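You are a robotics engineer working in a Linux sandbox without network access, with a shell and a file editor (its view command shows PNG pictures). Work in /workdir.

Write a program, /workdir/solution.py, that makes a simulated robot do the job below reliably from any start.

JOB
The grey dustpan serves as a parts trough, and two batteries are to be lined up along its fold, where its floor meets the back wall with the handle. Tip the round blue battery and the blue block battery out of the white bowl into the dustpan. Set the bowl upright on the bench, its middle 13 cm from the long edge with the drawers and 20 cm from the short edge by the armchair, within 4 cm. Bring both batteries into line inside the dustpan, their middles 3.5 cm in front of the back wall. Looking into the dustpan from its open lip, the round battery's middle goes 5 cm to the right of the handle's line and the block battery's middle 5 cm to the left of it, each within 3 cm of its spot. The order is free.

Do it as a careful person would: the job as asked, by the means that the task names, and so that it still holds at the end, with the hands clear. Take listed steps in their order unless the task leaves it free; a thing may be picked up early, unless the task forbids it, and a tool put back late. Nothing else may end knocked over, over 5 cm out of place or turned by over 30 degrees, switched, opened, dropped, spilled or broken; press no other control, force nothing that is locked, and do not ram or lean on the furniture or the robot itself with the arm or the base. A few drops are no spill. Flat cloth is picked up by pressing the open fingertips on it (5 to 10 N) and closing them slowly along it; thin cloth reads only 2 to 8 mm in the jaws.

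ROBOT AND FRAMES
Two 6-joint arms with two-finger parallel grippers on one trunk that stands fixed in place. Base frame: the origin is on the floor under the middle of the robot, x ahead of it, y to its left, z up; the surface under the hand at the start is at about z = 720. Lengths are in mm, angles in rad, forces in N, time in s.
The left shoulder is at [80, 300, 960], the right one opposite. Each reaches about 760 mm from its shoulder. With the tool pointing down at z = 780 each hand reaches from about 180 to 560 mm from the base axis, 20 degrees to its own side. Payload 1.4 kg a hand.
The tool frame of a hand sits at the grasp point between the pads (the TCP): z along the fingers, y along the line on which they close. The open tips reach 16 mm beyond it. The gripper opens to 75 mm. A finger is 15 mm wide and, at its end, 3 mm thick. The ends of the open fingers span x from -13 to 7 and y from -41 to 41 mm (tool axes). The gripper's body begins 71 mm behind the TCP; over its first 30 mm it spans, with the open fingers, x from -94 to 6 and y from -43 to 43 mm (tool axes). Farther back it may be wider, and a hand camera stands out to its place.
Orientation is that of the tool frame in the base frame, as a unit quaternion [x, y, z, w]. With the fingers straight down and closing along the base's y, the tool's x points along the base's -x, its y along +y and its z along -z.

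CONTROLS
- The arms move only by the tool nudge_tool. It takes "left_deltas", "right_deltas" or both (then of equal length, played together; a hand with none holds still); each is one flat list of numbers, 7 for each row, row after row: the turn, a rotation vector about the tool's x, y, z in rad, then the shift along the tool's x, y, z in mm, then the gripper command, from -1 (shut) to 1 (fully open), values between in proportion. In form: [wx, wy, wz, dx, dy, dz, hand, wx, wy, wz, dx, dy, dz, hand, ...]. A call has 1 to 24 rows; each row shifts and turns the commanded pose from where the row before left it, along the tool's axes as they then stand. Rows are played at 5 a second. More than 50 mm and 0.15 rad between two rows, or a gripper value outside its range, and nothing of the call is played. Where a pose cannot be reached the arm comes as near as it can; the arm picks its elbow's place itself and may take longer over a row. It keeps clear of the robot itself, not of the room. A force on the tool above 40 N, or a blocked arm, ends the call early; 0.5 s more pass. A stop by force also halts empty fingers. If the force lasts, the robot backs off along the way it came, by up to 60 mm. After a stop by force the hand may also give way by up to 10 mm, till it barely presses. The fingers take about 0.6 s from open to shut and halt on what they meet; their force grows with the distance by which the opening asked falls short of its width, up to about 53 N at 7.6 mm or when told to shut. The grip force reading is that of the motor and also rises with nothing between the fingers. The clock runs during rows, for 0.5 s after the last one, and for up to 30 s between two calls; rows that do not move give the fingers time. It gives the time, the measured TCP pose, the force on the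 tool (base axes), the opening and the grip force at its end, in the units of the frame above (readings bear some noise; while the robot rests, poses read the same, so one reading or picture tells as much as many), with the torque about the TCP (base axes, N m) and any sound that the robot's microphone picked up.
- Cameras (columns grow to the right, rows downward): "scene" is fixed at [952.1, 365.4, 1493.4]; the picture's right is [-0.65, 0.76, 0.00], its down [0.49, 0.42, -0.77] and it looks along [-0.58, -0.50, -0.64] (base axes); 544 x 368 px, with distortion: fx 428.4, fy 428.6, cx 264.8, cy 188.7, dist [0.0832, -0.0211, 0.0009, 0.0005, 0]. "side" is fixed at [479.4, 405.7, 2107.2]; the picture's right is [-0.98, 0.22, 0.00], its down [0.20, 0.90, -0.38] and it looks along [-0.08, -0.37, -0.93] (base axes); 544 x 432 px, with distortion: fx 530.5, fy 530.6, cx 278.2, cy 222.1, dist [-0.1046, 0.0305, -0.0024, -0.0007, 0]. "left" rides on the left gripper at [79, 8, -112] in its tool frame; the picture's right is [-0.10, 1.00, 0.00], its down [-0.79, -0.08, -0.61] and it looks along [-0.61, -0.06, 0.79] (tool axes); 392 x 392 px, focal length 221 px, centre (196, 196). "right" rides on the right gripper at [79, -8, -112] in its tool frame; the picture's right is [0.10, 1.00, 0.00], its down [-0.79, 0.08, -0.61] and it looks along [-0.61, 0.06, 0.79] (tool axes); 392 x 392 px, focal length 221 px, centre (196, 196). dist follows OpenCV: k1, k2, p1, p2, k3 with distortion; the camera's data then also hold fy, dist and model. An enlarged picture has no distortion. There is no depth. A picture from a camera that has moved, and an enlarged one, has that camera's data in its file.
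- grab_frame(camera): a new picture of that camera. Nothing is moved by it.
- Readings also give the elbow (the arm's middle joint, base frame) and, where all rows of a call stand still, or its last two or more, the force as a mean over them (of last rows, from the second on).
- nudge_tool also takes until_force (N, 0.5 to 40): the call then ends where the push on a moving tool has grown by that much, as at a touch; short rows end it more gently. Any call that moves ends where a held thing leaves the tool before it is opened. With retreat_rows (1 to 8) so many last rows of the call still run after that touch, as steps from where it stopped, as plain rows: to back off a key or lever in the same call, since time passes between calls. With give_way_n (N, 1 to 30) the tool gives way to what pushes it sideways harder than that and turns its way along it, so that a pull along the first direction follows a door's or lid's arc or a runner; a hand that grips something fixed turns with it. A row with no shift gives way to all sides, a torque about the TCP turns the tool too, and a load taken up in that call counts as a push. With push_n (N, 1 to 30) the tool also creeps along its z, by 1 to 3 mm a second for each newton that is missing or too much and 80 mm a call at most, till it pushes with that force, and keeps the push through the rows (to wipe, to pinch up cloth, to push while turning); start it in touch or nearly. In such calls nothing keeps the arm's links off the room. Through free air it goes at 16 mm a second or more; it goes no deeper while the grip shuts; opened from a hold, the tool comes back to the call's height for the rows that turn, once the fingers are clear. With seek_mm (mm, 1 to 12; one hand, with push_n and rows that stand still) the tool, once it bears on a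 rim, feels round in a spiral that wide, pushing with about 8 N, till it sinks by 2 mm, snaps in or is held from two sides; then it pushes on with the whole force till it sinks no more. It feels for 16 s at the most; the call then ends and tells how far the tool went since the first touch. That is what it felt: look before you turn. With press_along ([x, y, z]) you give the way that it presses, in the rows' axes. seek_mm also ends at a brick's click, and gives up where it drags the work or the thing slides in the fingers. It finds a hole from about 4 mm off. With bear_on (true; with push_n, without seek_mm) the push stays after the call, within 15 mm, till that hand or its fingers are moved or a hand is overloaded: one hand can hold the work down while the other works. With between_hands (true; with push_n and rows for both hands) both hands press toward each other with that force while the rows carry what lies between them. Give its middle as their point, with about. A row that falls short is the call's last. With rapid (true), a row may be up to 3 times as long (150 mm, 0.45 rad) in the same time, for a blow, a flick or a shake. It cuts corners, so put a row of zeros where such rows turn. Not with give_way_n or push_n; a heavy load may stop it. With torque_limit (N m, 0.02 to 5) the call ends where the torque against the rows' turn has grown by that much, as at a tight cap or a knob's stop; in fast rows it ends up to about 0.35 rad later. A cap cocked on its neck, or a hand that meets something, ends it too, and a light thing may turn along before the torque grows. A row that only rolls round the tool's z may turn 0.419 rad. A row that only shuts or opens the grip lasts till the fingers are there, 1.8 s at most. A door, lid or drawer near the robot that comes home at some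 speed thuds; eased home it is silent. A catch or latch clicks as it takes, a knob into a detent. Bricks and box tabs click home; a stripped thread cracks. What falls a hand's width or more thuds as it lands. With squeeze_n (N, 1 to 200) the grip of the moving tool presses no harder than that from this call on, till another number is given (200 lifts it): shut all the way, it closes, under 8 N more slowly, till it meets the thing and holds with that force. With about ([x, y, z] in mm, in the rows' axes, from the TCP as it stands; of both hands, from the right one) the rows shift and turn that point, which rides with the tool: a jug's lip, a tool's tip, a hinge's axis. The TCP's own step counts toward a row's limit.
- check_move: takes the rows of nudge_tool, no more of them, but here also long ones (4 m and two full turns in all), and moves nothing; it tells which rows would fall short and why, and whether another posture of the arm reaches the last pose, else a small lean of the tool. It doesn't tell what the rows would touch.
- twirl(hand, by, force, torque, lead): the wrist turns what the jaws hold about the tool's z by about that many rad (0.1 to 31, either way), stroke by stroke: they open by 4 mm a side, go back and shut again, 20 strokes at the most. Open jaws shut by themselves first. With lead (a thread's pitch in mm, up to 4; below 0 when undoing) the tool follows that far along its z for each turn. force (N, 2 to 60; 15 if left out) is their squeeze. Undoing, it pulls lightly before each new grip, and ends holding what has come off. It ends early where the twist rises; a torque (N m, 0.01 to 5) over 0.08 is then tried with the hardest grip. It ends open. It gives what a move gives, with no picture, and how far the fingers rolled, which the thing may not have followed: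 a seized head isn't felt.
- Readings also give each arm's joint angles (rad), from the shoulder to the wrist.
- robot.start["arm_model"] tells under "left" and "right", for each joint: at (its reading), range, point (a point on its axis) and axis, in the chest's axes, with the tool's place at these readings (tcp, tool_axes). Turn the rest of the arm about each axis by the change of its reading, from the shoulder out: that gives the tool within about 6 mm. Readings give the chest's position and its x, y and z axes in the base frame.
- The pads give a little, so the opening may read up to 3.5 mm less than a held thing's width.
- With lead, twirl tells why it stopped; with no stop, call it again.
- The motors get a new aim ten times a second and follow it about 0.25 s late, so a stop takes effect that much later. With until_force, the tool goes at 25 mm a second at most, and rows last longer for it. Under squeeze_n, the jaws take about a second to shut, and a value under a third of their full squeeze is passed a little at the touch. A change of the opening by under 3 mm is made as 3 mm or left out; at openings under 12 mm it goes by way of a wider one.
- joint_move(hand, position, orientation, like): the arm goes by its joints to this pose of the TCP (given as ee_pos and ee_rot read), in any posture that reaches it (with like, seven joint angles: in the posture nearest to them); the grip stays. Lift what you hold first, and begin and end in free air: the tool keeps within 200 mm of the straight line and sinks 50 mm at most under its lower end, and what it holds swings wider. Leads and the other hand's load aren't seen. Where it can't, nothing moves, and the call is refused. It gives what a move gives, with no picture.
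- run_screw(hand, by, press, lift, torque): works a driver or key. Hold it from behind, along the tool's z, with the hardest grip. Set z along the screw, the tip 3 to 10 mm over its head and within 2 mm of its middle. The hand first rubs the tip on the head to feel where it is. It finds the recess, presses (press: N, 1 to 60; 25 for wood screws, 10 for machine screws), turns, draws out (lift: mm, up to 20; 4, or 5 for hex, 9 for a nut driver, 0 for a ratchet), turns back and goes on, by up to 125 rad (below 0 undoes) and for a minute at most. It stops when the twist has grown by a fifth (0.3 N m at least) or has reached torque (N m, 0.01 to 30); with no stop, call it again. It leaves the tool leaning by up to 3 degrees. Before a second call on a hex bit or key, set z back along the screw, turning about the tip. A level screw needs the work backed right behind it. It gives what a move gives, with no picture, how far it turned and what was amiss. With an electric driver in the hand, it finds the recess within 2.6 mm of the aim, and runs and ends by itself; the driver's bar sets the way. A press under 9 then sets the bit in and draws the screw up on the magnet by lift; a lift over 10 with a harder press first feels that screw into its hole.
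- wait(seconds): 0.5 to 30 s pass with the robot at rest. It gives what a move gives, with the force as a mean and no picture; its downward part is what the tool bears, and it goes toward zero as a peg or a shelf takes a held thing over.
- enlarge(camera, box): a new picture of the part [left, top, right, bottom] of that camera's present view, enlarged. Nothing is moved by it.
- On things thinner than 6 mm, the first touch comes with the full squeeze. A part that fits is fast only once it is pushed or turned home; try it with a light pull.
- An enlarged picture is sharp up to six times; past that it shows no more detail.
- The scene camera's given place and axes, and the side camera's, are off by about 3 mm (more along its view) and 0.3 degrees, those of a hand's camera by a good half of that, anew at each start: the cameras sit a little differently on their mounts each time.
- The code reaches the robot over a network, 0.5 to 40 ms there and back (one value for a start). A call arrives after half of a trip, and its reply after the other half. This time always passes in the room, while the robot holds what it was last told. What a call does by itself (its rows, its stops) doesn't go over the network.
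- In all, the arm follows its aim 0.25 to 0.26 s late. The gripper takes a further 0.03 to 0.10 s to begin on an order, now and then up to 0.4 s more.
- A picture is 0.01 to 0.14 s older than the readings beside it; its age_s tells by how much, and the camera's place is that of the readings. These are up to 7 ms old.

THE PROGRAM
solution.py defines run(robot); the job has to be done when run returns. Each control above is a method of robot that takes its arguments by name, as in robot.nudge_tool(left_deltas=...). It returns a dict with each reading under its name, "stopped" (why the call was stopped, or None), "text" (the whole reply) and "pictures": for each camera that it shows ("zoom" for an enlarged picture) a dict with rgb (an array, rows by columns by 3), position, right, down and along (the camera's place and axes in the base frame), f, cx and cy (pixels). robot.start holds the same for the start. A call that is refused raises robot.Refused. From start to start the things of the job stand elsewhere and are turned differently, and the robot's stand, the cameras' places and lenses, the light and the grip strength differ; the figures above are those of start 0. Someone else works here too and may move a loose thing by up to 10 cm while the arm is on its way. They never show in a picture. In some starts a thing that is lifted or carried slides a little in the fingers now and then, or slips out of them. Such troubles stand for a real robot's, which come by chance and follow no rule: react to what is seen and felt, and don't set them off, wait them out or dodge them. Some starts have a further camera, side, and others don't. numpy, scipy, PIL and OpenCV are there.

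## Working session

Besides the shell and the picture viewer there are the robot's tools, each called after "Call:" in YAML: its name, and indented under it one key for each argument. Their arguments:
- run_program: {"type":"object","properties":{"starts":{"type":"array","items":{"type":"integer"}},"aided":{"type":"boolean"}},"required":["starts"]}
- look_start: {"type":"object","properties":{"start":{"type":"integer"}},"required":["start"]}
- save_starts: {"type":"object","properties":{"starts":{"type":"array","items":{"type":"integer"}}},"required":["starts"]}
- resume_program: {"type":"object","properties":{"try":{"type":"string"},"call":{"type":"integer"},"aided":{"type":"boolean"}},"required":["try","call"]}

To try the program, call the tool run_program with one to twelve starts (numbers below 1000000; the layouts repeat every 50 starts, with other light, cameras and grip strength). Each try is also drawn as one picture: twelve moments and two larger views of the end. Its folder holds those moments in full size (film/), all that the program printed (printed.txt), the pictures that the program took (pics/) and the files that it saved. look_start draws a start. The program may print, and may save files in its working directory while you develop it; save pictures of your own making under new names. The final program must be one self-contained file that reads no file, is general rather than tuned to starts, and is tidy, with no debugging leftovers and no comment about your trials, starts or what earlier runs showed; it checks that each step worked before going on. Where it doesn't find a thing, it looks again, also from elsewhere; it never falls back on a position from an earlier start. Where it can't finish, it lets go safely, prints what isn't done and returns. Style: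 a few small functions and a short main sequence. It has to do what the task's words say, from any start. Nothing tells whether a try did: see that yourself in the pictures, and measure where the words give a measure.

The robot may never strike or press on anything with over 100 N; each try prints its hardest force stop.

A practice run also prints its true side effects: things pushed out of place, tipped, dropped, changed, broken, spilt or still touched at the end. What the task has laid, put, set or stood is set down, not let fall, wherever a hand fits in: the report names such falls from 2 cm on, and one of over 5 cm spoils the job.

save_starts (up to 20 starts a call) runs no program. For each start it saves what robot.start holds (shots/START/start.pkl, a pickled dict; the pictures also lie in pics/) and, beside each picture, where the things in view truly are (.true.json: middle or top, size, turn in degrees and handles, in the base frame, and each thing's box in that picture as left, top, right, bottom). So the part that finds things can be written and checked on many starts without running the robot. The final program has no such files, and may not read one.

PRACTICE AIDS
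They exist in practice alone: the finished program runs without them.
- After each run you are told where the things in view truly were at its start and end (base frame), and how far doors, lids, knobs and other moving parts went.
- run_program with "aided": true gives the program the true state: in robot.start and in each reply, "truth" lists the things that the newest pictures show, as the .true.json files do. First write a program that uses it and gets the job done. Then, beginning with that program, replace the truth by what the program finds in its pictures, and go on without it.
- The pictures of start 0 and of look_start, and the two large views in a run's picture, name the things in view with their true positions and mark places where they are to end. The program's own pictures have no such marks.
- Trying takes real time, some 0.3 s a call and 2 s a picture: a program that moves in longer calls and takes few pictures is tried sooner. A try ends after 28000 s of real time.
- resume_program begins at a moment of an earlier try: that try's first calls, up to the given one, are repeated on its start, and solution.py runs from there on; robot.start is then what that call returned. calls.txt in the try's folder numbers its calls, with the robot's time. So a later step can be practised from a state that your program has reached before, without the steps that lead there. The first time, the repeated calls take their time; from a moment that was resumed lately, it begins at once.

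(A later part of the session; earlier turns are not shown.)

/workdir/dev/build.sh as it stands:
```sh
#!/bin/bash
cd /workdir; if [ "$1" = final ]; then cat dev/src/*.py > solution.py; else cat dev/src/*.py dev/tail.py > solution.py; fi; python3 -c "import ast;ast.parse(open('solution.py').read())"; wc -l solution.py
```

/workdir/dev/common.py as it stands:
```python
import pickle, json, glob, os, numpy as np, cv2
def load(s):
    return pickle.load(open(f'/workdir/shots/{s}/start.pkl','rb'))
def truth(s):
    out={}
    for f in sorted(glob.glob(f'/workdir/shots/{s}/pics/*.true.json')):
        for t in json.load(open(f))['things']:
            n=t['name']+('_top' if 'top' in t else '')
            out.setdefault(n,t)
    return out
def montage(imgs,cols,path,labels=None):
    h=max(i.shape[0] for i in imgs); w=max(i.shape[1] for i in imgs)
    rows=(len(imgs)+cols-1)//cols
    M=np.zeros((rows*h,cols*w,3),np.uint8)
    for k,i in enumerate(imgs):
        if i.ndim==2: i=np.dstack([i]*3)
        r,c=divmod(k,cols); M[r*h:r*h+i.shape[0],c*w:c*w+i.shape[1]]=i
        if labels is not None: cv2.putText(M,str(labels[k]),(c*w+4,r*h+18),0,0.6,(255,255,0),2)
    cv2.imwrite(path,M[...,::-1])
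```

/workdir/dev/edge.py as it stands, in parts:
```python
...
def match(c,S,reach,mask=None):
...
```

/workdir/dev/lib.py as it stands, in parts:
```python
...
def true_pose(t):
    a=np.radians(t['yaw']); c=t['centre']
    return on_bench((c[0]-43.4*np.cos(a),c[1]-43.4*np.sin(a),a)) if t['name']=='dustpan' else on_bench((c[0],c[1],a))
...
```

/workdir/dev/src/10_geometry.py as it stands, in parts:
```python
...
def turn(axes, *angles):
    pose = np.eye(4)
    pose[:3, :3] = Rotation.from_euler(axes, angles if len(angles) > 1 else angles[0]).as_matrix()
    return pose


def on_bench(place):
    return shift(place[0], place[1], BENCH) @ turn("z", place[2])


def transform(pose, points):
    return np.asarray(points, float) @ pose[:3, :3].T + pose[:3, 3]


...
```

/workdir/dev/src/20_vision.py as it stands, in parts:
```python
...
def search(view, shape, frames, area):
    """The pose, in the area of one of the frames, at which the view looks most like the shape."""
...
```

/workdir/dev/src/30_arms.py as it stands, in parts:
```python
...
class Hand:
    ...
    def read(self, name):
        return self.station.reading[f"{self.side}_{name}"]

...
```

Call:
run_program:
  starts: [390,440,441,442,443,444,445,446,447,448,449,401]

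```text
start 390: the program ran to its end; ended at 344 s after 237 calls; force stops 0; side effects: none; picture: runs/039_start390/film.png
truly, at the start (base frame, mm): bowl middle [270.0, 338.0, 751.0], turned -112.0 degrees; dustpan middle [518.0, 70.0, 752.0], turned 137.0 degrees; aa battery middle [289.0, 330.0, 732.0], turned -112.0 degrees; dustpan top [490.0, 96.0, 725.0], turned 137.0 degrees; block battery middle [256.0, 344.0, 749.0], turned -112.0 degrees; nail brush middle [785.0, -233.0, 737.0], turned -60.0 degrees; towel middle [526.0, 468.0, 730.0], its own corners [[534.0, 599.0, 724.0], [651.0, 507.0, 723.0], [519.0, 340.0, 723.0], [432.0, 393.0, 724.0]], 43% lying open
truly, at the end (base frame, mm): bowl middle [113.0, 531.0, 751.0], turned 17.0 degrees; dustpan middle [518.0, 70.0, 752.0], turned 137.0 degrees; aa battery middle [485.0, 35.0, 731.0], turned 47.0 degrees; dustpan top [491.0, 96.0, 725.0], turned 137.0 degrees; block battery middle [554.0, 99.0, 732.0], turned -38.0 degrees; towel middle [526.0, 468.0, 730.0], its own corners [[534.0, 599.0, 724.0], [651.0, 507.0, 723.0], [519.0, 340.0, 723.0], [432.0, 393.0, 724.0]], 43% lying open; speaker cabinet middle [617.0, 394.0, 760.0], turned -77.0 degrees; left bench drawer middle [233.0, 471.0, 586.0], slid to 0.0 (shut 0.0, open 330.0)
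truly, parts that move: left bench drawer slides from 0 (shut) to 330 (open) mm: 0 at the start, 0 to 0 on the way, 0 at the end; middle bench drawer slides from 0 (shut) to 330 (open) mm: 0 at the start, 0 to 0 on the way, 0 at the end
Done.

start 440: the program ran to its end; ended at 289 s after 192 calls; force stops 0; side effects: none; picture: runs/039_start440/film.png
truly, at the start (base frame, mm): bowl middle [270.0, 338.0, 751.0], turned -112.0 degrees; dustpan middle [518.0, 70.0, 752.0], turned 137.0 degrees; aa battery middle [289.0, 330.0, 732.0], turned -112.0 degrees; dustpan top [490.0, 96.0, 725.0], turned 137.0 degrees; block battery middle [256.0, 344.0, 749.0], turned -112.0 degrees; towel middle [526.0, 468.0, 730.0], its own corners [[534.0, 599.0, 724.0], [651.0, 507.0, 723.0], [519.0, 340.0, 723.0], [432.0, 393.0, 724.0]], 43% lying open; nail brush middle [785.0, -233.0, 737.0], turned -60.0 degrees; speaker cabinet middle [617.0, 394.0, 760.0], turned -77.0 degrees
truly, at the end (base frame, mm): bowl middle [111.0, 536.0, 751.0], turned 30.0 degrees; dustpan middle [518.0, 70.0, 752.0], turned 137.0 degrees; aa battery middle [491.0, 39.0, 731.0], turned -132.0 degrees; dustpan top [491.0, 96.0, 725.0], turned 137.0 degrees; block battery middle [559.0, 100.0, 732.0], turned -44.0 degrees; towel middle [526.0, 468.0, 730.0], its own corners [[534.0, 599.0, 724.0], [651.0, 507.0, 723.0], [519.0, 340.0, 723.0], [432.0, 393.0, 724.0]], 43% lying open; speaker cabinet middle [617.0, 394.0, 760.0], turned -77.0 degrees; left bench drawer middle [233.0, 471.0, 586.0], slid to 0.0 (shut 0.0, open 330.0)
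truly, parts that move: left bench drawer slides from 0 (shut) to 330 (open) mm: 0 at the start, 0 to 0 on the way, 0 at the end; middle bench drawer slides from 0 (shut) to 330 (open) mm: 0 at the start, 0 to 0 on the way, 0 at the end
Done.

start 441: the program ran to its end; ended at 343 s after 241 calls; force stops 0; side effects: none; picture: runs/039_start441/film.png
truly, at the start (base frame, mm): bowl middle [367.0, 156.0, 751.0], turned 173.0 degrees; dustpan middle [410.0, -208.0, 752.0], turned 90.0 degrees; aa battery middle [364.0, 136.0, 732.0], turned 173.0 degrees; dustpan top [410.0, -170.0, 725.0], turned 90.0 degrees; block battery middle [369.0, 171.0, 749.0], turned 173.0 degrees; speaker panel middle [592.0, -290.0, 732.0], turned -102.0 degrees; middle bench drawer middle [448.0, -245.0, 586.0], slid to 0.0 (shut 0.0, open 330.0); left bench drawer middle [448.0, 218.0, 586.0], slid to 0.0 (shut 0.0, open 330.0); speaker cabinet middle [665.0, -108.0, 760.0], turned -122.0 degrees; jar lid middle [736.0, -198.0, 786.0], turned -90.0 degrees; speaker housing middle [728.0, 205.0, 733.0], turned -150.0 degrees; jar middle [736.0, -198.0, 754.0], turned -90.0 degrees; nail brush middle [340.0, -670.0, 737.0], turned -105.0 degrees; sponge middle [450.0, -680.0, 736.0]; towel middle [653.0, 9.0, 730.0], its own corners [[752.0, 96.0, 724.0], [769.0, -52.0, 723.0], [557.0, -77.0, 723.0], [533.0, 22.0, 724.0]], 43% lying open; work cloth middle [793.0, 270.0, 721.0], its own corners [[687.0, 370.0, 722.0], [539.0, 6.0, 721.0], [919.0, -75.0, 721.0], [1084.0, 494.0, 721.0]], 98% lying open
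truly, at the end (base frame, mm): bowl middle [413.0, 335.0, 751.0], turned 146.0 degrees; dustpan middle [408.0, -208.0, 752.0], turned 90.0 degrees; aa battery middle [354.0, -219.0, 730.0], turned -1.0 degrees; dustpan top [408.0, -170.0, 725.0], turned 90.0 degrees; block battery middle [463.0, -221.0, 732.0], turned 90.0 degrees; speaker panel middle [592.0, -290.0, 732.0], turned -102.0 degrees; middle bench drawer middle [448.0, -245.0, 586.0], slid to 0.0 (shut 0.0, open 330.0); left bench drawer middle [448.0, 218.0, 586.0], slid to 0.0 (shut 0.0, open 330.0); nail brush middle [340.0, -670.0, 737.0], turned -105.0 degrees
truly, parts that move: middle bench drawer slides from 0 (shut) to 330 (open) mm: 0 at the start, 0 to 0 on the way, 0 at the end; left bench drawer slides from 0 (shut) to 330 (open) mm: 0 at the start, 0 to 0 on the way, 0 at the end
Done.

start 442: the program ran to its end; ended at 277 s after 201 calls; force stops 0; side effects: none; picture: runs/039_start442/film.png
truly, at the start (base frame, mm): bowl middle [362.0, 139.0, 751.0], turned 100.0 degrees; dustpan middle [410.0, -208.0, 752.0], turned 90.0 degrees; aa battery middle [342.0, 136.0, 732.0], turned 100.0 degrees; dustpan top [410.0, -170.0, 725.0], turned 90.0 degrees; block battery middle [377.0, 142.0, 749.0], turned 100.0 degrees; speaker panel middle [592.0, -290.0, 732.0], turned -102.0 degrees; middle bench drawer middle [448.0, -245.0, 586.0], slid to 0.0 (shut 0.0, open 330.0); left bench drawer middle [448.0, 218.0, 586.0], slid to 0.0 (shut 0.0, open 330.0); speaker cabinet middle [665.0, -108.0, 760.0], turned -122.0 degrees; jar lid middle [736.0, -198.0, 786.0], turned -90.0 degrees; jar middle [736.0, -198.0, 754.0], turned -90.0 degrees; speaker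 housing middle [728.0, 205.0, 733.0], turned -150.0 degrees; nail brush middle [340.0, -670.0, 737.0], turned -105.0 degrees; sponge middle [450.0, -680.0, 736.0]; towel middle [653.0, 9.0, 730.0], its own corners [[752.0, 96.0, 724.0], [769.0, -52.0, 723.0], [557.0, -77.0, 723.0], [533.0, 22.0, 724.0]], 43% lying open; work cloth middle [793.0, 270.0, 721.0], its own corners [[687.0, 370.0, 722.0], [539.0, 6.0, 721.0], [919.0, -75.0, 721.0], [1084.0, 494.0, 721.0]], 98% lying open
truly, at the end (base frame, mm): bowl middle [414.0, 336.0, 751.0], turned 81.0 degrees; dustpan middle [409.0, -208.0, 752.0], turned 90.0 degrees; aa battery middle [357.0, -215.0, 731.0], turned 0.0 degrees; dustpan top [409.0, -170.0, 725.0], turned 90.0 degrees; block battery middle [458.0, -214.0, 732.0], turned 92.0 degrees; speaker panel middle [592.0, -290.0, 732.0], turned -102.0 degrees; middle bench drawer middle [448.0, -245.0, 586.0], slid to 0.0 (shut 0.0, open 330.0); left bench drawer middle [448.0, 218.0, 586.0], slid to 0.0 (shut 0.0, open 330.0); nail brush middle [340.0, -670.0, 737.0], turned -105.0 degrees
truly, parts that move: middle bench drawer slides from 0 (shut) to 330 (open) mm: 0 at the start, 0 to 0 on the way, 0 at the end; left bench drawer slides from 0 (shut) to 330 (open) mm: 0 at the start, 0 to 0 on the way, 0 at the end
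Done.

start 443: the program ran to its end; ended at 291 s after 205 calls; force stops 0; side effects: none; picture: runs/039_start443/film.png
truly, at the start (base frame, mm): bowl middle [452.0, 76.0, 751.0], turned 13.0 degrees; dustpan middle [510.0, -258.0, 752.0], turned 90.0 degrees; aa battery middle [448.0, 96.0, 732.0], turned 13.0 degrees; dustpan top [510.0, -220.0, 725.0], turned 90.0 degrees; block battery middle [455.0, 61.0, 749.0], turned 13.0 degrees; speaker panel middle [692.0, -340.0, 732.0], turned -102.0 degrees; middle bench drawer middle [548.0, -295.0, 586.0], slid to 0.0 (shut 0.0, open 330.0); left bench drawer middle [548.0, 168.0, 586.0], slid to 0.0 (shut 0.0, open 330.0); speaker cabinet middle [765.0, -158.0, 760.0], turned -122.0 degrees; nail brush middle [440.0, -720.0, 737.0], turned -105.0 degrees
truly, at the end (base frame, mm): bowl middle [494.0, 295.0, 751.0], turned 37.0 degrees; dustpan middle [510.0, -258.0, 752.0], turned 90.0 degrees; aa battery middle [458.0, -260.0, 730.0], turned 0.0 degrees; dustpan top [510.0, -220.0, 725.0], turned 90.0 degrees; block battery middle [556.0, -268.0, 737.0], turned 90.0 degrees
truly, parts that move: middle bench drawer slides from 0 (shut) to 330 (open) mm: 0 at the start, 0 to 0 on the way, 0 at the end; left bench drawer slides from 0 (shut) to 330 (open) mm: 0 at the start, 0 to 0 on the way, 0 at the end
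Done.

start 444: the program ran to its end; ended at 280 s after 200 calls; force stops 0; side effects: none; picture: runs/039_start444/film.png
truly, at the start (base frame, mm): bowl middle [447.0, 110.0, 751.0], turned -87.0 degrees; dustpan middle [460.0, -208.0, 752.0], turned 90.0 degrees; aa battery middle [467.0, 111.0, 732.0], turned -87.0 degrees; dustpan top [460.0, -170.0, 725.0], turned 90.0 degrees; block battery middle [432.0, 109.0, 749.0], turned -87.0 degrees
truly, at the end (base frame, mm): bowl middle [454.0, 338.0, 751.0], turned -59.0 degrees; dustpan middle [459.0, -208.0, 752.0], turned 90.0 degrees; aa battery middle [411.0, -222.0, 731.0], turned -178.0 degrees; dustpan top [459.0, -171.0, 725.0], turned 90.0 degrees; block battery middle [510.0, -215.0, 732.0], turned -89.0 degrees; speaker panel middle [642.0, -290.0, 732.0], turned -102.0 degrees; middle bench drawer middle [498.0, -245.0, 586.0], slid to 0.0 (shut 0.0, open 330.0); left bench drawer middle [498.0, 218.0, 586.0], slid to 0.0 (shut 0.0, open 330.0); nail brush middle [390.0, -670.0, 737.0], turned -105.0 degrees
truly, parts that move: middle bench drawer slides from 0 (shut) to 330 (open) mm: 0 at the start, 0 to 0 on the way, 0 at the end; left bench drawer slides from 0 (shut) to 330 (open) mm: 0 at the start, 0 to 0 on the way, 0 at the end
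Done.

start 445: the program ran to its end; ended at 300 s after 212 calls; force stops 0; side effects: none; picture: runs/039_start445/film.png
truly, at the start (base frame, mm): bowl middle [359.0, 118.0, 751.0], turned 98.0 degrees; dustpan middle [371.0, -252.0, 752.0], turned 95.0 degrees; aa battery middle [339.0, 116.0, 732.0], turned 98.0 degrees; dustpan top [368.0, -214.0, 725.0], turned 95.0 degrees; block battery middle [374.0, 120.0, 749.0], turned 98.0 degrees
truly, at the end (base frame, mm): bowl middle [387.0, 334.0, 751.0], turned 119.0 degrees; dustpan middle [371.0, -252.0, 752.0], turned 95.0 degrees; aa battery middle [324.0, -271.0, 730.0], turned 4.0 degrees; dustpan top [368.0, -214.0, 725.0], turned 95.0 degrees; block battery middle [421.0, -253.0, 732.0], turned 95.0 degrees; speaker panel middle [592.0, -290.0, 732.0], turned -102.0 degrees; middle bench drawer middle [448.0, -245.0, 586.0], slid to 0.0 (shut 0.0, open 330.0); left bench drawer middle [448.0, 218.0, 586.0], slid to 0.0 (shut 0.0, open 330.0); nail brush middle [340.0, -670.0, 737.0], turned -105.0 degrees
truly, parts that move: middle bench drawer slides from 0 (shut) to 330 (open) mm: 0 at the start, 0 to 0 on the way, 0 at the end; left bench drawer slides from 0 (shut) to 330 (open) mm: 0 at the start, 0 to 0 on the way, 0 at the end
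Done.

start 446: the program ran to its end; ended at 349 s after 252 calls; force stops 0; side effects: none; picture: runs/039_start446/film.png
truly, at the start (base frame, mm): bowl middle [447.0, 87.0, 751.0], turned 169.0 degrees; dustpan middle [460.0, -226.0, 752.0], turned 89.0 degrees; aa battery middle [443.0, 67.0, 732.0], turned 169.0 degrees; dustpan top [461.0, -188.0, 725.0], turned 89.0 degrees; block battery middle [450.0, 102.0, 749.0], turned 169.0 degrees; speaker panel middle [692.0, -340.0, 732.0], turned -102.0 degrees; middle bench drawer middle [548.0, -295.0, 586.0], slid to 0.0 (shut 0.0, open 330.0); left bench drawer middle [548.0, 168.0, 586.0], slid to 0.0 (shut 0.0, open 330.0); speaker cabinet middle [765.0, -158.0, 760.0], turned -122.0 degrees; nail brush middle [440.0, -720.0, 737.0], turned -105.0 degrees
truly, at the end (base frame, mm): bowl middle [508.0, 284.0, 751.0], turned -180.0 degrees; dustpan middle [460.0, -226.0, 752.0], turned 89.0 degrees; aa battery middle [404.0, -230.0, 730.0], turned -2.0 degrees; dustpan top [460.0, -188.0, 725.0], turned 89.0 degrees; block battery middle [509.0, -237.0, 732.0], turned -91.0 degrees
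truly, parts that move: middle bench drawer slides from 0 (shut) to 330 (open) mm: 0 at the start, 0 to 0 on the way, 0 at the end; left bench drawer slides from 0 (shut) to 330 (open) mm: 0 at the start, 0 to 0 on the way, 0 at the end
put_bowl_away: the bowl is no longer where it was
Done.

start 447: the program ran to its end; ended at 274 s after 198 calls; force stops 0; side effects: none; picture: runs/039_start447/film.png
truly, at the start (base frame, mm): bowl middle [449.0, 65.0, 751.0], turned -105.0 degrees; dustpan middle [460.0, -258.0, 752.0], turned 90.0 degrees; aa battery middle [468.0, 60.0, 732.0], turned -105.0 degrees; dustpan top [460.0, -220.0, 725.0], turned 90.0 degrees; block battery middle [434.0, 69.0, 749.0], turned -105.0 degrees
truly, at the end (base frame, mm): bowl middle [457.0, 288.0, 751.0], turned -103.0 degrees; dustpan middle [460.0, -258.0, 752.0], turned 90.0 degrees; aa battery middle [404.0, -262.0, 730.0], turned 179.0 degrees; dustpan top [460.0, -220.0, 725.0], turned 90.0 degrees; block battery middle [509.0, -266.0, 732.0], turned -90.0 degrees; speaker panel middle [642.0, -340.0, 732.0], turned -102.0 degrees; middle bench drawer middle [498.0, -295.0, 586.0], slid to 0.0 (shut 0.0, open 330.0)
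truly, parts that move: middle bench drawer slides from 0 (shut) to 330 (open) mm: 0 at the start, 0 to 0 on the way, 0 at the end; left bench drawer slides from 0 (shut) to 330 (open) mm: 0 at the start, 0 to 0 on the way, 0 at the end
Done.

start 448: the program ran to its end; ended at 289 s after 202 calls; force stops 0; side effects: none; picture: runs/039_start448/film.png
truly, at the start (base frame, mm): bowl middle [452.0, 118.0, 751.0], turned 20.0 degrees; dustpan middle [510.0, -258.0, 752.0], turned 90.0 degrees; aa battery middle [446.0, 137.0, 732.0], turned 20.0 degrees; dustpan top [510.0, -220.0, 725.0], turned 90.0 degrees; block battery middle [457.0, 104.0, 749.0], turned 20.0 degrees; speaker panel middle [692.0, -340.0, 732.0], turned -102.0 degrees; middle bench drawer middle [548.0, -295.0, 586.0], slid to 0.0 (shut 0.0, open 330.0); left bench drawer middle [548.0, 168.0, 586.0], slid to 0.0 (shut 0.0, open 330.0); speaker cabinet middle [765.0, -158.0, 760.0], turned -122.0 degrees; nail brush middle [440.0, -720.0, 737.0], turned -105.0 degrees
truly, at the end (base frame, mm): bowl middle [511.0, 282.0, 751.0], turned 28.0 degrees; dustpan middle [510.0, -258.0, 752.0], turned 90.0 degrees; aa battery middle [462.0, -271.0, 730.0], turned 179.0 degrees; dustpan top [510.0, -220.0, 725.0], turned 90.0 degrees; block battery middle [563.0, -272.0, 732.0], turned -92.0 degrees
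truly, parts that move: middle bench drawer slides from 0 (shut) to 330 (open) mm: 0 at the start, 0 to 0 on the way, 0 at the end; left bench drawer slides from 0 (shut) to 330 (open) mm: 0 at the start, 0 to 0 on the way, 0 at the end
Done.

start 449: the program ran to its end; ended at 327 s after 246 calls; force stops 0; side effects: none; picture: runs/039_start449/film.png
truly, at the start (base frame, mm): bowl middle [461.0, 175.0, 751.0], turned -104.0 degrees; dustpan middle [460.0, -208.0, 752.0], turned 90.0 degrees; aa battery middle [480.0, 170.0, 732.0], turned -104.0 degrees; dustpan top [460.0, -170.0, 725.0], turned 90.0 degrees; block battery middle [446.0, 179.0, 749.0], turned -104.0 degrees; speaker panel middle [642.0, -290.0, 732.0], turned -102.0 degrees; middle bench drawer middle [498.0, -245.0, 586.0], slid to 0.0 (shut 0.0, open 330.0); speaker cabinet middle [715.0, -108.0, 760.0], turned -122.0 degrees; nail brush middle [390.0, -670.0, 737.0], turned -105.0 degrees; jar lid middle [786.0, -198.0, 786.0], turned -90.0 degrees; sponge middle [500.0, -680.0, 736.0]; jar middle [786.0, -198.0, 754.0], turned -90.0 degrees
truly, at the end (base frame, mm): bowl middle [447.0, 329.0, 751.0], turned -91.0 degrees; dustpan middle [458.0, -209.0, 752.0], turned 90.0 degrees; aa battery middle [409.0, -218.0, 731.0], turned -180.0 degrees; dustpan top [458.0, -171.0, 725.0], turned 90.0 degrees; block battery middle [507.0, -215.0, 732.0], turned -90.0 degrees; speaker panel middle [642.0, -290.0, 732.0], turned -102.0 degrees; middle bench drawer middle [498.0, -245.0, 586.0], slid to 0.0 (shut 0.0, open 330.0); left bench drawer middle [498.0, 218.0, 586.0], slid to 0.0 (shut 0.0, open 330.0); nail brush middle [390.0, -670.0, 737.0], turned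 -105.0 degrees
truly, parts that move: middle bench drawer slides from 0 (shut) to 330 (open) mm: 0 at the start, 0 to 0 on the way, 0 at the end; left bench drawer slides from 0 (shut) to 330 (open) mm: 0 at the start, 0 to 0 on the way, 0 at the end
put_bowl_away: the left arm does not reach
Done.

start 401: the program ran to its end; ended at 324 s after 232 calls; force stops 0; side effects: none; picture: runs/039_start401/film.png
truly, at the start (base frame, mm): bowl middle [362.0, 48.0, 751.0], turned 83.0 degrees; dustpan middle [410.0, -308.0, 752.0], turned 90.0 degrees; aa battery middle [342.0, 51.0, 732.0], turned 83.0 degrees; dustpan top [410.0, -270.0, 725.0], turned 90.0 degrees; block battery middle [377.0, 46.0, 749.0], turned 83.0 degrees; speaker panel middle [592.0, -390.0, 732.0], turned -102.0 degrees
truly, at the end (base frame, mm): bowl middle [414.0, 239.0, 751.0], turned 31.0 degrees; dustpan middle [410.0, -308.0, 752.0], turned 90.0 degrees; aa battery middle [366.0, -319.0, 730.0], turned -180.0 degrees; dustpan top [410.0, -270.0, 725.0], turned 90.0 degrees; block battery middle [460.0, -314.0, 732.0], turned 92.0 degrees; speaker panel middle [592.0, -390.0, 732.0], turned -102.0 degrees; middle bench drawer middle [448.0, -345.0, 586.0], slid to 0.0 (shut 0.0, open 330.0); speaker cabinet middle [665.0, -208.0, 760.0], turned -122.0 degrees
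truly, parts that move: middle bench drawer slides from 0 (shut) to 330 (open) mm: 0 at the start, 0 to 0 on the way, 0 at the end; left bench drawer slides from 0 (shut) to 330 (open) mm: 0 at the start, 0 to 0 on the way, 0 at the end
Done.
```

```bash
cd /workdir/dev; cat > m.py <<'E'
from lib import *
def report(rows):
    for s,bowl,pan,aa,bl,off in rows:
        C=turn('z',np.pi/4)@on_bench((320,490,0)) if s%50==40 else on_bench((320+off[0],490+off[1],0))
        P=true_pose(dict(name='dustpan',centre=pan[:2],yaw=pan[2])); e=lambda F,p,g:round(float(np.linalg.norm(transform(np.linalg.inv(F),(*p,720))[:2]-g)))
        print(s,'bowl',e(C,bowl,(130,-200)),'round',e(P,aa,(35,50)),'block',e(P,bl,(35,-50)),end=' | ')
E
python - <<'E'
from m import *
report([(390,(113,531),(518,70,137),(485,35),(554,99),0),(440,(111,536),(518,70,137),(491,39),(559,100),0),(441,(413,335),(408,-208,90),(354,-219),(463,-221),(-50,50)),
(442,(414,336),(409,-208,90),(357,-215),(458,-214),(-50,50)),(443,(494,295),(510,-258,90),(458,-260),(556,-268),(50,0)),(444,(454,338),(459,-208,90),(411,-222),(510,-215),(0,50)),
(445,(387,334),(371,-252,95),(324,-271),(421,-253),(-50,50)),(446,(508,284),(460,-226,89),(404,-230),(509,-237),(50,0)),(447,(457,288),(460,-258,90),(404,-262),(509,-266),(0,0)),
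(448,(511,282),(510,-258,90),(462,-271),(563,-272),(50,0)),(449,(447,329),(458,-209,90),(409,-218),(507,-215),(0,50)),(401,(414,239),(410,-308,90),(366,-319),(460,-314),(-50,-50))])
E
echo; tail -n +1 ../runs/039_start449/calls.txt | awk 'NR>=95 && NR<=135' | cut -c1-110 | tr '\n' ';' | cut -c1-1500
```

```text
390 bowl 8 round 9 block 5 | 440 bowl 13 round 11 block 1 | 441 bowl 14 round 5 block 7 | 442 bowl 15 round 2 block 3 | 443 bowl 8 round 7 block 4 | 444 bowl 4 round 6 block 2 | 445 bowl 14 round 7 block 3 | 446 bowl 10 round 7 block 2 | 447 bowl 7 round 7 block 1 | 448 bowl 14 round 5 block 6 | 449 bowl 11 round 1 block 3 | 401 bowl 14 round 7 block 2 | 
95 151.1 s nudge_tool;96 152.0 s nudge_tool;97 153.0 s nudge_tool;98 153.9 s nudge_tool;99 154.8 s nudge_tool;100 155.7 s nudge_tool;101 156.6 s nudge_tool;102 157.6 s nudge_tool;103 158.5 s nudge_tool;104 159.4 s nudge_tool;105 160.3 s nudge_tool;106 161.2 s nudge_tool;107 163.1 s nudge_tool;108 164.6 s nudge_tool;109 165.7 s nudge_tool;110 170.3 s nudge_tool;111 170.3 s grab_frame;112 172.6 s nudge_tool;113 176.8 s nudge_tool;114 176.8 s grab_frame;115 176.9 s enlarge;116 179.0 s nudge_tool;117 179.0 s grab_frame;118 179.1 s enlarge;119 181.9 s nudge_tool;120 184.4 s nudge_tool;121 185.8 s nudge_tool;122 185.8 s grab_frame;123 186.8 s enlarge;124 187.8 s nudge_tool;125 189.0 s nudge_tool;126 190.3 s nudge_tool;127 191.4 s nudge_tool;128 192.5 s nudge_tool;129 193.4 s nudge_tool;130 194.3 s nudge_tool;131 195.3 s nudge_tool;132 196.2 s nudge_tool;133 197.1 s nudge_tool;134 198.2 s nudge_tool;135 199.1 s nudge_tool;
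```

View /workdir/runs/039_start449/film.png

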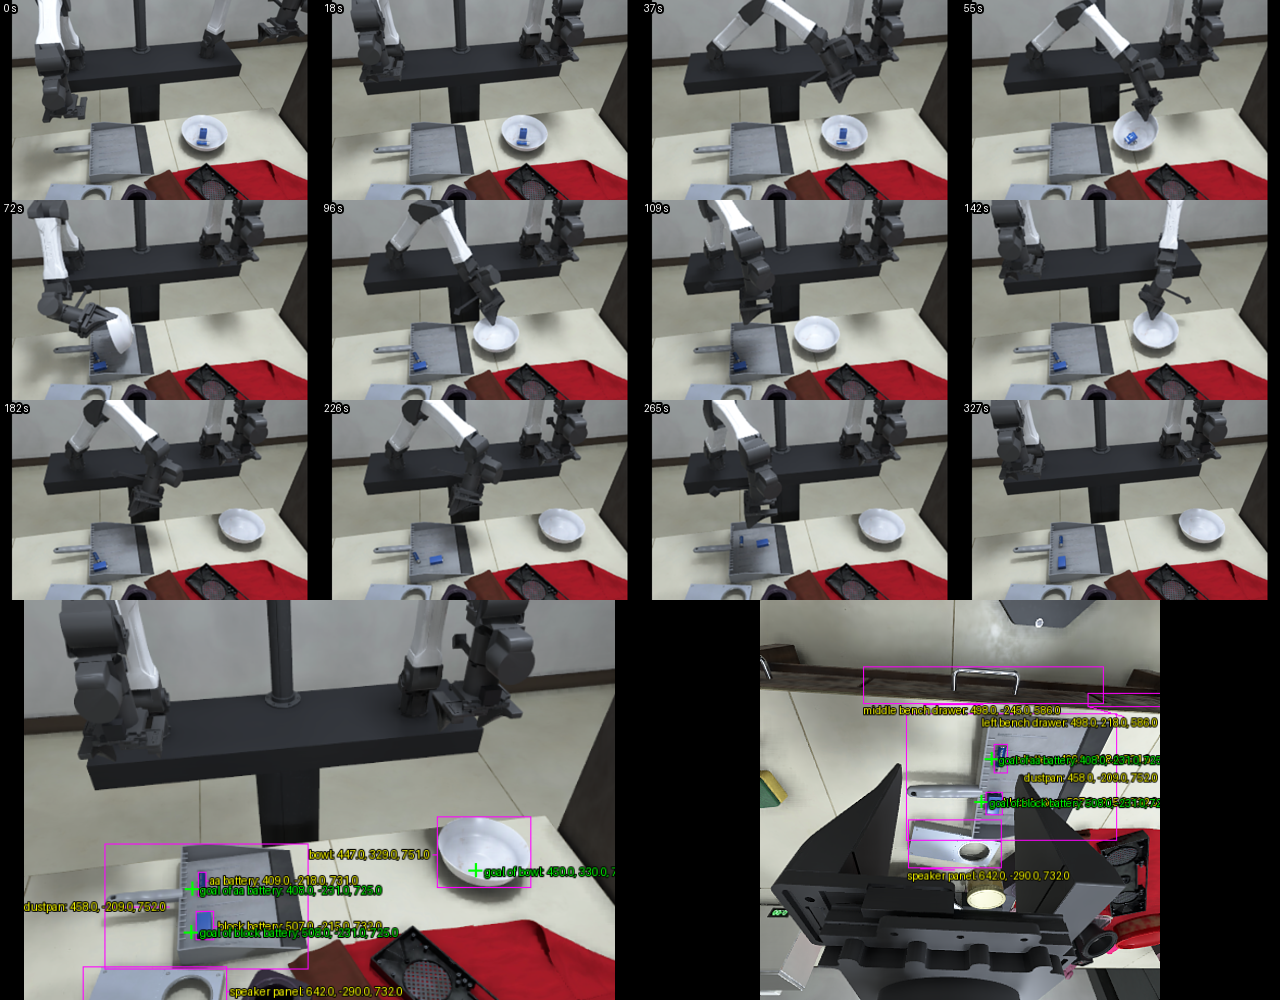

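```bash
cd /workdir/dev; python - <<'E'
import glob,re,numpy as np
num=lambda s:[float(x) for x in re.findall(r'-?\d+\.?\d*',s)]
fin=[];early=[];free=[]
for f in sorted(glob.glob('/workdir/runs/0[23]*/log.txt')):
    if f[14:17]<'023': continue
    T=open(f).read().split('\n'); tag=None
    for i,l in enumerate(T):
        if l.startswith('> '): tag=l[2:]
        if l.startswith('   touched'):
            j=i-2; seq=[]
            while re.match(r'      [lr] t=',T[j]):
                g=re.findall(r'\[(.*?)\]',T[j]); seq.insert(0,(num(g[0])[2]+num(g[1])[2],num(g[3])[2])); j-=1
            z,lag=np.array(seq).T; fin.append((tag=='set_bowl_down',lag[-1]))
            k=np.flatnonzero(lag>12)
            if len(k): early.append((f[14:-8],tag[:5],z[k[0]]-z[-1],lag[-1]))
fin=np.array(fin)
for b in (0,1): print(b,(fin[:,0]==b).sum(),np.percentile(fin[fin[:,0]==b,1],[0,50,90,99,100]))
print(len(early),[e for e in early if e[2]>1])
# measured battery errors at acceptance
E=[]
for f in sorted(glob.glob('/workdir/runs/0[23]*/log.txt')):
    if f[14:17]<'023': continue
    L=[l for l in open(f) if l.startswith('   batteries')]
    if not L or 'true' not in L[-1]: continue
    l=L[-1]
    for n,t,y in (('round','aa',50),('block','bl',-50)):
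        m=re.search(n+r' \d+ \((-?\d+),(-?\d+)',l); tt=re.search(t+r'\[(.*?)\]',l)
        if m and tt: p=num(tt.group(1)); E.append((np.hypot(int(m[1])-35,int(m[2])-y),p[0]-int(m[1]),np.hypot(p[0]-21.4,p[1]-y),np.hypot(p[0]-35,p[1]-y)))
E=np.array(E); print(len(E),(E[:,0]>=10).mean()); print(np.percentile(E,[0,50,90,100],axis=0).round(1))
E
```

```text
0 321 [ 7. 10. 13. 19. 19.]
1 133 [ 7.  9. 14. 18. 18.]
55 [('031_start84', 'set_b', np.float64(5.0), np.float64(18.0)), ('037_start190', 'set_b', np.float64(2.0), np.float64(18.0)), ('038_start319', 'set_b', np.float64(4.0), np.float64(18.0)), ('038_start335', 'set_b', np.float64(2.0), np.float64(18.0))]
122 0.04918032786885246
[[ 0.  -3.   2.8  0. ]
 [ 4.1  0.  13.7  4.1]
 [ 8.   2.  18.8  8. ]
 [19.1  3.  24.7 14. ]]
```

Call:
run_program:
  starts: [503,504,505,507,508,509,511,512,514,515,517,518]

```text
start 503: the program ran to its end; ended at 267 s after 194 calls; force stops 0; side effects: none; picture: runs/040_start503/film.png
truly, at the start (base frame, mm): bowl middle [426.0, 110.0, 751.0], turned 167.0 degrees; dustpan middle [460.0, -258.0, 752.0], turned 90.0 degrees; aa battery middle [421.0, 91.0, 732.0], turned 167.0 degrees; dustpan top [460.0, -220.0, 725.0], turned 90.0 degrees; block battery middle [430.0, 125.0, 749.0], turned 167.0 degrees
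truly, at the end (base frame, mm): bowl middle [458.0, 292.0, 751.0], turned 149.0 degrees; dustpan middle [460.0, -258.0, 752.0], turned 90.0 degrees; aa battery middle [408.0, -255.0, 730.0], turned 0.0 degrees; dustpan top [460.0, -220.0, 725.0], turned 90.0 degrees; block battery middle [510.0, -268.0, 732.0], turned 90.0 degrees; speaker panel middle [642.0, -340.0, 732.0], turned -102.0 degrees; middle bench drawer middle [498.0, -295.0, 586.0], slid to 0.0 (shut 0.0, open 330.0)
truly, parts that move: middle bench drawer slides from 0 (shut) to 330 (open) mm: 0 at the start, 0 to 0 on the way, 0 at the end; left bench drawer slides from 0 (shut) to 330 (open) mm: 0 at the start, 0 to 0 on the way, 0 at the end
Done.

start 504: the program ran to its end; ended at 271 s after 191 calls; force stops 0; side effects: none; picture: runs/040_start504/film.png
truly, at the start (base frame, mm): bowl middle [449.0, 80.0, 751.0], turned 23.0 degrees; dustpan middle [460.0, -258.0, 752.0], turned 90.0 degrees; aa battery middle [441.0, 98.0, 732.0], turned 23.0 degrees; dustpan top [460.0, -220.0, 725.0], turned 90.0 degrees; block battery middle [455.0, 66.0, 749.0], turned 23.0 degrees
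truly, at the end (base frame, mm): bowl middle [458.0, 290.0, 751.0], turned 39.0 degrees; dustpan middle [460.0, -262.0, 752.0], turned 90.0 degrees; aa battery middle [410.0, -271.0, 731.0], turned -5.0 degrees; dustpan top [460.0, -224.0, 725.0], turned 90.0 degrees; block battery middle [504.0, -272.0, 732.0], turned 90.0 degrees; speaker panel middle [642.0, -340.0, 732.0], turned -102.0 degrees; middle bench drawer middle [498.0, -295.0, 586.0], slid to 0.0 (shut 0.0, open 330.0)
truly, parts that move: middle bench drawer slides from 0 (shut) to 330 (open) mm: 0 at the start, 0 to 0 on the way, 0 at the end; left bench drawer slides from 0 (shut) to 330 (open) mm: 0 at the start, 0 to 0 on the way, 0 at the end
Done.

start 505: the program ran to its end; ended at 288 s after 206 calls; force stops 0; side effects: none; picture: runs/040_start505/film.png
truly, at the start (base frame, mm): bowl middle [458.0, 116.0, 751.0], turned -30.0 degrees; dustpan middle [510.0, -258.0, 752.0], turned 90.0 degrees; aa battery middle [468.0, 133.0, 732.0], turned -30.0 degrees; dustpan top [510.0, -220.0, 725.0], turned 90.0 degrees; block battery middle [451.0, 103.0, 749.0], turned -30.0 degrees
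truly, at the end (base frame, mm): bowl middle [505.0, 277.0, 751.0], turned -27.0 degrees; dustpan middle [510.0, -258.0, 752.0], turned 90.0 degrees; aa battery middle [458.0, -265.0, 730.0], turned 180.0 degrees; dustpan top [510.0, -220.0, 725.0], turned 90.0 degrees; block battery middle [556.0, -266.0, 737.0], turned 90.0 degrees
truly, parts that move: middle bench drawer slides from 0 (shut) to 330 (open) mm: 0 at the start, 0 to 0 on the way, 0 at the end; left bench drawer slides from 0 (shut) to 330 (open) mm: 0 at the start, 0 to 0 on the way, 0 at the end
Done.

start 507: the program ran to its end; ended at 332 s after 237 calls; force stops 0; side effects: none; picture: runs/040_start507/film.png
truly, at the start (base frame, mm): bowl middle [477.0, 109.0, 751.0], turned 180.0 degrees; dustpan middle [427.0, -202.0, 752.0], turned 92.0 degrees; aa battery middle [477.0, 89.0, 732.0], turned 180.0 degrees; dustpan top [426.0, -164.0, 725.0], turned 92.0 degrees; block battery middle [477.0, 124.0, 749.0], turned 180.0 degrees
truly, at the end (base frame, mm): bowl middle [449.0, 291.0, 751.0], turned -135.0 degrees; dustpan middle [427.0, -202.0, 752.0], turned 92.0 degrees; aa battery middle [376.0, -213.0, 731.0], turned -176.0 degrees; dustpan top [425.0, -164.0, 725.0], turned 92.0 degrees; block battery middle [481.0, -207.0, 737.0], turned -88.0 degrees; speaker panel middle [642.0, -340.0, 732.0], turned -102.0 degrees; middle bench drawer middle [498.0, -295.0, 586.0], slid to 0.0 (shut 0.0, open 330.0)
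truly, parts that move: middle bench drawer slides from 0 (shut) to 330 (open) mm: 0 at the start, 0 to 0 on the way, 0 at the end; left bench drawer slides from 0 (shut) to 330 (open) mm: 0 at the start, 0 to 0 on the way, 0 at the end
Done.

start 508: the program ran to its end; ended at 314 s after 241 calls; force stops 0; side effects: none; picture: runs/040_start508/film.png
truly, at the start (base frame, mm): bowl middle [414.0, 183.0, 751.0], turned 168.0 degrees; dustpan middle [410.0, -208.0, 752.0], turned 90.0 degrees; aa battery middle [410.0, 163.0, 732.0], turned 168.0 degrees; dustpan top [410.0, -170.0, 725.0], turned 90.0 degrees; block battery middle [417.0, 198.0, 749.0], turned 168.0 degrees; speaker panel middle [592.0, -290.0, 732.0], turned -102.0 degrees; middle bench drawer middle [448.0, -245.0, 586.0], slid to 0.0 (shut 0.0, open 330.0); speaker cabinet middle [665.0, -108.0, 760.0], turned -122.0 degrees; jar lid middle [736.0, -198.0, 786.0], turned -90.0 degrees; jar middle [736.0, -198.0, 754.0], turned -90.0 degrees; nail brush middle [340.0, -670.0, 737.0], turned -105.0 degrees; sponge middle [450.0, -680.0, 736.0]; towel middle [653.0, 9.0, 730.0], its own corners [[752.0, 96.0, 724.0], [769.0, -52.0, 723.0], [557.0, -77.0, 723.0], [533.0, 22.0, 724.0]], 43% lying open; basin middle [813.0, -392.0, 771.0], turned -90.0 degrees
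truly, at the end (base frame, mm): bowl middle [399.0, 326.0, 751.0], turned -178.0 degrees; dustpan middle [410.0, -208.0, 752.0], turned 90.0 degrees; aa battery middle [359.0, -217.0, 731.0], turned 0.0 degrees; dustpan top [410.0, -170.0, 725.0], turned 90.0 degrees; block battery middle [460.0, -220.0, 732.0], turned 90.0 degrees; speaker panel middle [592.0, -290.0, 732.0], turned -102.0 degrees; middle bench drawer middle [448.0, -245.0, 586.0], slid to 0.0 (shut 0.0, open 330.0); left bench drawer middle [448.0, 218.0, 586.0], slid to 0.0 (shut 0.0, open 330.0); nail brush middle [340.0, -670.0, 737.0], turned -105.0 degrees
truly, parts that move: middle bench drawer slides from 0 (shut) to 330 (open) mm: 0 at the start, 0 to 0 on the way, 0 at the end; left bench drawer slides from 0 (shut) to 330 (open) mm: 0 at the start, 0 to 0 on the way, 0 at the end
Done.

start 509: the program ran to its end; ended at 293 s after 218 calls; force stops 0; side effects: none; picture: runs/040_start509/film.png
truly, at the start (base frame, mm): bowl middle [502.0, 66.0, 751.0], turned -168.0 degrees; dustpan middle [475.0, -282.0, 752.0], turned -95.0 degrees; aa battery middle [506.0, 46.0, 732.0], turned -168.0 degrees; dustpan top [472.0, -320.0, 725.0], turned -95.0 degrees; block battery middle [499.0, 81.0, 749.0], turned -168.0 degrees
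truly, at the end (base frame, mm): bowl middle [498.0, 230.0, 751.0], turned -160.0 degrees; dustpan middle [473.0, -282.0, 752.0], turned -95.0 degrees; aa battery middle [524.0, -278.0, 730.0], turned 174.0 degrees; dustpan top [470.0, -320.0, 725.0], turned -95.0 degrees; block battery middle [430.0, -269.0, 732.0], turned 85.0 degrees
truly, parts that move: middle bench drawer slides from 0 (shut) to 330 (open) mm: 0 at the start, 0 to 0 on the way, 0 at the end; left bench drawer slides from 0 (shut) to 330 (open) mm: 0 at the start, 0 to 0 on the way, 0 at the end
Done.

start 511: the program ran to its end; ended at 333 s after 245 calls; force stops 0; side effects: none; picture: runs/040_start511/film.png
truly, at the start (base frame, mm): bowl middle [395.0, 69.0, 751.0], turned 97.0 degrees; dustpan middle [460.0, -308.0, 752.0], turned 90.0 degrees; aa battery middle [375.0, 67.0, 732.0], turned 97.0 degrees; dustpan top [460.0, -270.0, 725.0], turned 90.0 degrees; block battery middle [410.0, 71.0, 749.0], turned 97.0 degrees
truly, at the end (base frame, mm): bowl middle [445.0, 245.0, 751.0], turned 44.0 degrees; dustpan middle [462.0, -308.0, 752.0], turned 90.0 degrees; aa battery middle [411.0, -314.0, 730.0], turned -180.0 degrees; dustpan top [462.0, -270.0, 725.0], turned 90.0 degrees; block battery middle [509.0, -316.0, 732.0], turned 90.0 degrees; speaker panel middle [642.0, -390.0, 732.0], turned -102.0 degrees; middle bench drawer middle [498.0, -345.0, 586.0], slid to 0.0 (shut 0.0, open 330.0)
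truly, parts that move: middle bench drawer slides from 0 (shut) to 330 (open) mm: 0 at the start, 0 to 0 on the way, 0 at the end; left bench drawer slides from 0 (shut) to 330 (open) mm: 0 at the start, 0 to 0 on the way, 0 at the end
Done.

start 512: the program ran to its end; ended at 437 s after 349 calls; force stops 0; side effects: none; picture: runs/040_start512/film.png
truly, at the start (base frame, mm): bowl middle [456.0, 46.0, 751.0], turned 119.0 degrees; dustpan middle [510.0, -258.0, 752.0], turned 90.0 degrees; aa battery middle [438.0, 36.0, 732.0], turned 119.0 degrees; dustpan top [510.0, -220.0, 725.0], turned 90.0 degrees; block battery middle [469.0, 53.0, 749.0], turned 119.0 degrees
truly, at the end (base frame, mm): bowl middle [508.0, 275.0, 751.0], turned 112.0 degrees; dustpan middle [510.0, -258.0, 752.0], turned 90.0 degrees; aa battery middle [461.0, -263.0, 730.0], turned 0.0 degrees; dustpan top [510.0, -220.0, 725.0], turned 90.0 degrees; block battery middle [554.0, -264.0, 732.0], turned 90.0 degrees
truly, parts that move: middle bench drawer slides from 0 (shut) to 330 (open) mm: 0 at the start, 0 to 0 on the way, 0 at the end; left bench drawer slides from 0 (shut) to 330 (open) mm: 0 at the start, 0 to 0 on the way, 0 at the end
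Done.

start 514: the program ran to its end; ended at 263 s after 193 calls; force stops 0; side effects: none; picture: runs/040_start514/film.png
truly, at the start (base frame, mm): bowl middle [383.0, 53.0, 751.0], turned -173.0 degrees; dustpan middle [410.0, -308.0, 752.0], turned 90.0 degrees; aa battery middle [385.0, 33.0, 732.0], turned -173.0 degrees; dustpan top [410.0, -270.0, 725.0], turned 90.0 degrees; block battery middle [381.0, 68.0, 749.0], turned -173.0 degrees
truly, at the end (base frame, mm): bowl middle [404.0, 253.0, 751.0], turned 72.0 degrees; dustpan middle [411.0, -309.0, 752.0], turned 90.0 degrees; aa battery middle [362.0, -317.0, 731.0], turned -1.0 degrees; dustpan top [411.0, -271.0, 725.0], turned 90.0 degrees; block battery middle [458.0, -313.0, 732.0], turned 91.0 degrees; speaker panel middle [592.0, -390.0, 732.0], turned -102.0 degrees; middle bench drawer middle [448.0, -345.0, 586.0], slid to 0.0 (shut 0.0, open 330.0); speaker cabinet middle [665.0, -208.0, 760.0], turned -122.0 degrees
truly, parts that move: middle bench drawer slides from 0 (shut) to 330 (open) mm: 0 at the start, 0 to 0 on the way, 0 at the end; left bench drawer slides from 0 (shut) to 330 (open) mm: 0 at the start, 0 to 0 on the way, 0 at the end
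tip_batteries: the right arm does not reach
Done.

start 515: the program ran to its end; ended at 279 s after 200 calls; force stops 0; side effects: none; picture: runs/040_start515/film.png
truly, at the start (base frame, mm): bowl middle [422.0, 69.0, 751.0], turned 159.0 degrees; dustpan middle [460.0, -308.0, 752.0], turned 90.0 degrees; aa battery middle [415.0, 50.0, 732.0], turned 159.0 degrees; dustpan top [460.0, -270.0, 725.0], turned 90.0 degrees; block battery middle [427.0, 83.0, 749.0], turned 159.0 degrees
truly, at the end (base frame, mm): bowl middle [459.0, 230.0, 751.0], turned 118.0 degrees; dustpan middle [459.0, -308.0, 752.0], turned 90.0 degrees; aa battery middle [414.0, -323.0, 731.0], turned 0.0 degrees; dustpan top [459.0, -270.0, 725.0], turned 90.0 degrees; block battery middle [511.0, -319.0, 732.0], turned 91.0 degrees; speaker panel middle [642.0, -390.0, 732.0], turned -102.0 degrees; middle bench drawer middle [498.0, -345.0, 586.0], slid to 0.0 (shut 0.0, open 330.0)
truly, parts that move: middle bench drawer slides from 0 (shut) to 330 (open) mm: 0 at the start, 0 to 0 on the way, 0 at the end; left bench drawer slides from 0 (shut) to 330 (open) mm: 0 at the start, 0 to 0 on the way, 0 at the end
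Done.

start 517: the program ran to its end; ended at 284 s after 205 calls; force stops 0; side effects: none; picture: runs/040_start517/film.png
truly, at the start (base frame, mm): bowl middle [399.0, 196.0, 751.0], turned 86.0 degrees; dustpan middle [460.0, -208.0, 752.0], turned 90.0 degrees; aa battery middle [379.0, 198.0, 732.0], turned 86.0 degrees; dustpan top [460.0, -170.0, 725.0], turned 90.0 degrees; block battery middle [414.0, 195.0, 749.0], turned 86.0 degrees; speaker panel middle [642.0, -290.0, 732.0], turned -102.0 degrees; middle bench drawer middle [498.0, -245.0, 586.0], slid to 0.0 (shut 0.0, open 330.0); speaker cabinet middle [715.0, -108.0, 760.0], turned -122.0 degrees; nail brush middle [390.0, -670.0, 737.0], turned -105.0 degrees; jar lid middle [786.0, -198.0, 786.0], turned -90.0 degrees; sponge middle [500.0, -680.0, 736.0]; jar middle [786.0, -198.0, 754.0], turned -90.0 degrees
truly, at the end (base frame, mm): bowl middle [454.0, 333.0, 751.0], turned 39.0 degrees; dustpan middle [460.0, -208.0, 752.0], turned 90.0 degrees; aa battery middle [406.0, -226.0, 731.0], turned -1.0 degrees; dustpan top [460.0, -170.0, 725.0], turned 90.0 degrees; block battery middle [510.0, -217.0, 732.0], turned 90.0 degrees; speaker panel middle [642.0, -290.0, 732.0], turned -102.0 degrees; middle bench drawer middle [498.0, -245.0, 586.0], slid to 0.0 (shut 0.0, open 330.0); left bench drawer middle [498.0, 218.0, 586.0], slid to 0.0 (shut 0.0, open 330.0)
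truly, parts that move: middle bench drawer slides from 0 (shut) to 330 (open) mm: 0 at the start, 0 to 0 on the way, 0 at the end; left bench drawer slides from 0 (shut) to 330 (open) mm: 0 at the start, 0 to 0 on the way, 0 at the end
Done.

start 518: the program ran to its end; ended at 304 s after 232 calls; force stops 0; side effects: none; picture: runs/040_start518/film.png
truly, at the start (base frame, mm): bowl middle [393.0, -13.0, 751.0], turned 12.0 degrees; dustpan middle [460.0, -308.0, 752.0], turned 90.0 degrees; aa battery middle [389.0, 7.0, 732.0], turned 12.0 degrees; dustpan top [460.0, -270.0, 725.0], turned 90.0 degrees; block battery middle [396.0, -28.0, 749.0], turned 12.0 degrees
truly, at the end (base frame, mm): bowl middle [461.0, 224.0, 751.0], turned -37.0 degrees; dustpan middle [460.0, -308.0, 752.0], turned 90.0 degrees; aa battery middle [406.0, -313.0, 730.0], turned -179.0 degrees; dustpan top [460.0, -270.0, 725.0], turned 90.0 degrees; block battery middle [505.0, -315.0, 737.0], turned -90.0 degrees; speaker panel middle [642.0, -390.0, 732.0], turned -102.0 degrees; middle bench drawer middle [498.0, -345.0, 586.0], slid to 0.0 (shut 0.0, open 330.0)
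truly, parts that move: middle bench drawer slides from 0 (shut) to 330 (open) mm: 0 at the start, 0 to 0 on the way, 0 at the end; left bench drawer slides from 0 (shut) to 330 (open) mm: 0 at the start, 0 to 0 on the way, 0 at the end
Done.
```

```bash
cd /workdir/dev; cp ../solution.py solution_v2_final.py; cat >> m.py <<'E'
def bench_offset(s):
    for f in sorted(glob.glob('/workdir/shots/%d/pics/*.true.json'%(s%50)))+sorted(glob.glob('/workdir/runs/*_start%d/pics/*.true.json'%(s%50))):
        for t in json.load(open(f))['things']:
            o={'middle bench drawer':(498,-295),'left bench drawer':(498,168),'speaker panel':(642,-340),'speaker cabinet':(715,-158),'nail brush':(390,-720),'speaker housing':(778,155)}.get(t['name'])
            if o and 'centre' in t: return np.round((np.array(t['centre'][:2])-o)/50)*50
E
python - <<'E'
from m import *
b=bench_offset; print(b(505),b(509),b(512))
report([(503,(458,292),(460,-258,90),(408,-255),(510,-268),(0,0)),(504,(458,290),(460,-262,90),(410,-271),(504,-272),(0,0)),(505,(505,277),(510,-258,90),(458,-265),(556,-266),b(505)),
(507,(449,291),(427,-202,92),(376,-213),(481,-207),(0,0)),(508,(399,326),(410,-208,90),(359,-217),(460,-220),(-50,50)),(509,(498,230),(473,-282,-95),(524,-278),(430,-269),b(509)),
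(511,(445,245),(462,-308,90),(411,-314),(509,-316),(0,-50)),(512,(508,275),(510,-258,90),(461,-263),(554,-264),b(512)),(514,(404,253),(411,-309,90),(362,-317),(458,-313),(-50,-50)),
(515,(459,230),(459,-308,90),(414,-323),(511,-319),(0,-50)),(517,(454,333),(460,-208,90),(406,-226),(510,-217),(0,50)),(518,(461,224),(460,-308,90),(406,-313),(505,-315),(0,-50))])
E
./build.sh
```

```text
[50.  0.] None [50.  0.]
503 bowl 8 round 12 block 2 | 504 bowl 8 round 1 block 6 | 505 bowl 14 round 2 block 4 | 507 bowl 1 round 2 block 4 | 508 bowl 14 round 1 block 4 | 1284 solution.pyTraceback (most recent call last):
  File "<stdin>", line 3, in <module>
  File "/workdir/dev/m.py", line 4, in report
    C=turn('z',np.pi/4)@on_bench((320,490,0)) if s%50==40 else on_bench((320+off[0],490+off[1],0))
                                                                             ~~~^^^
TypeError: 'NoneType' object is not subscriptable
```

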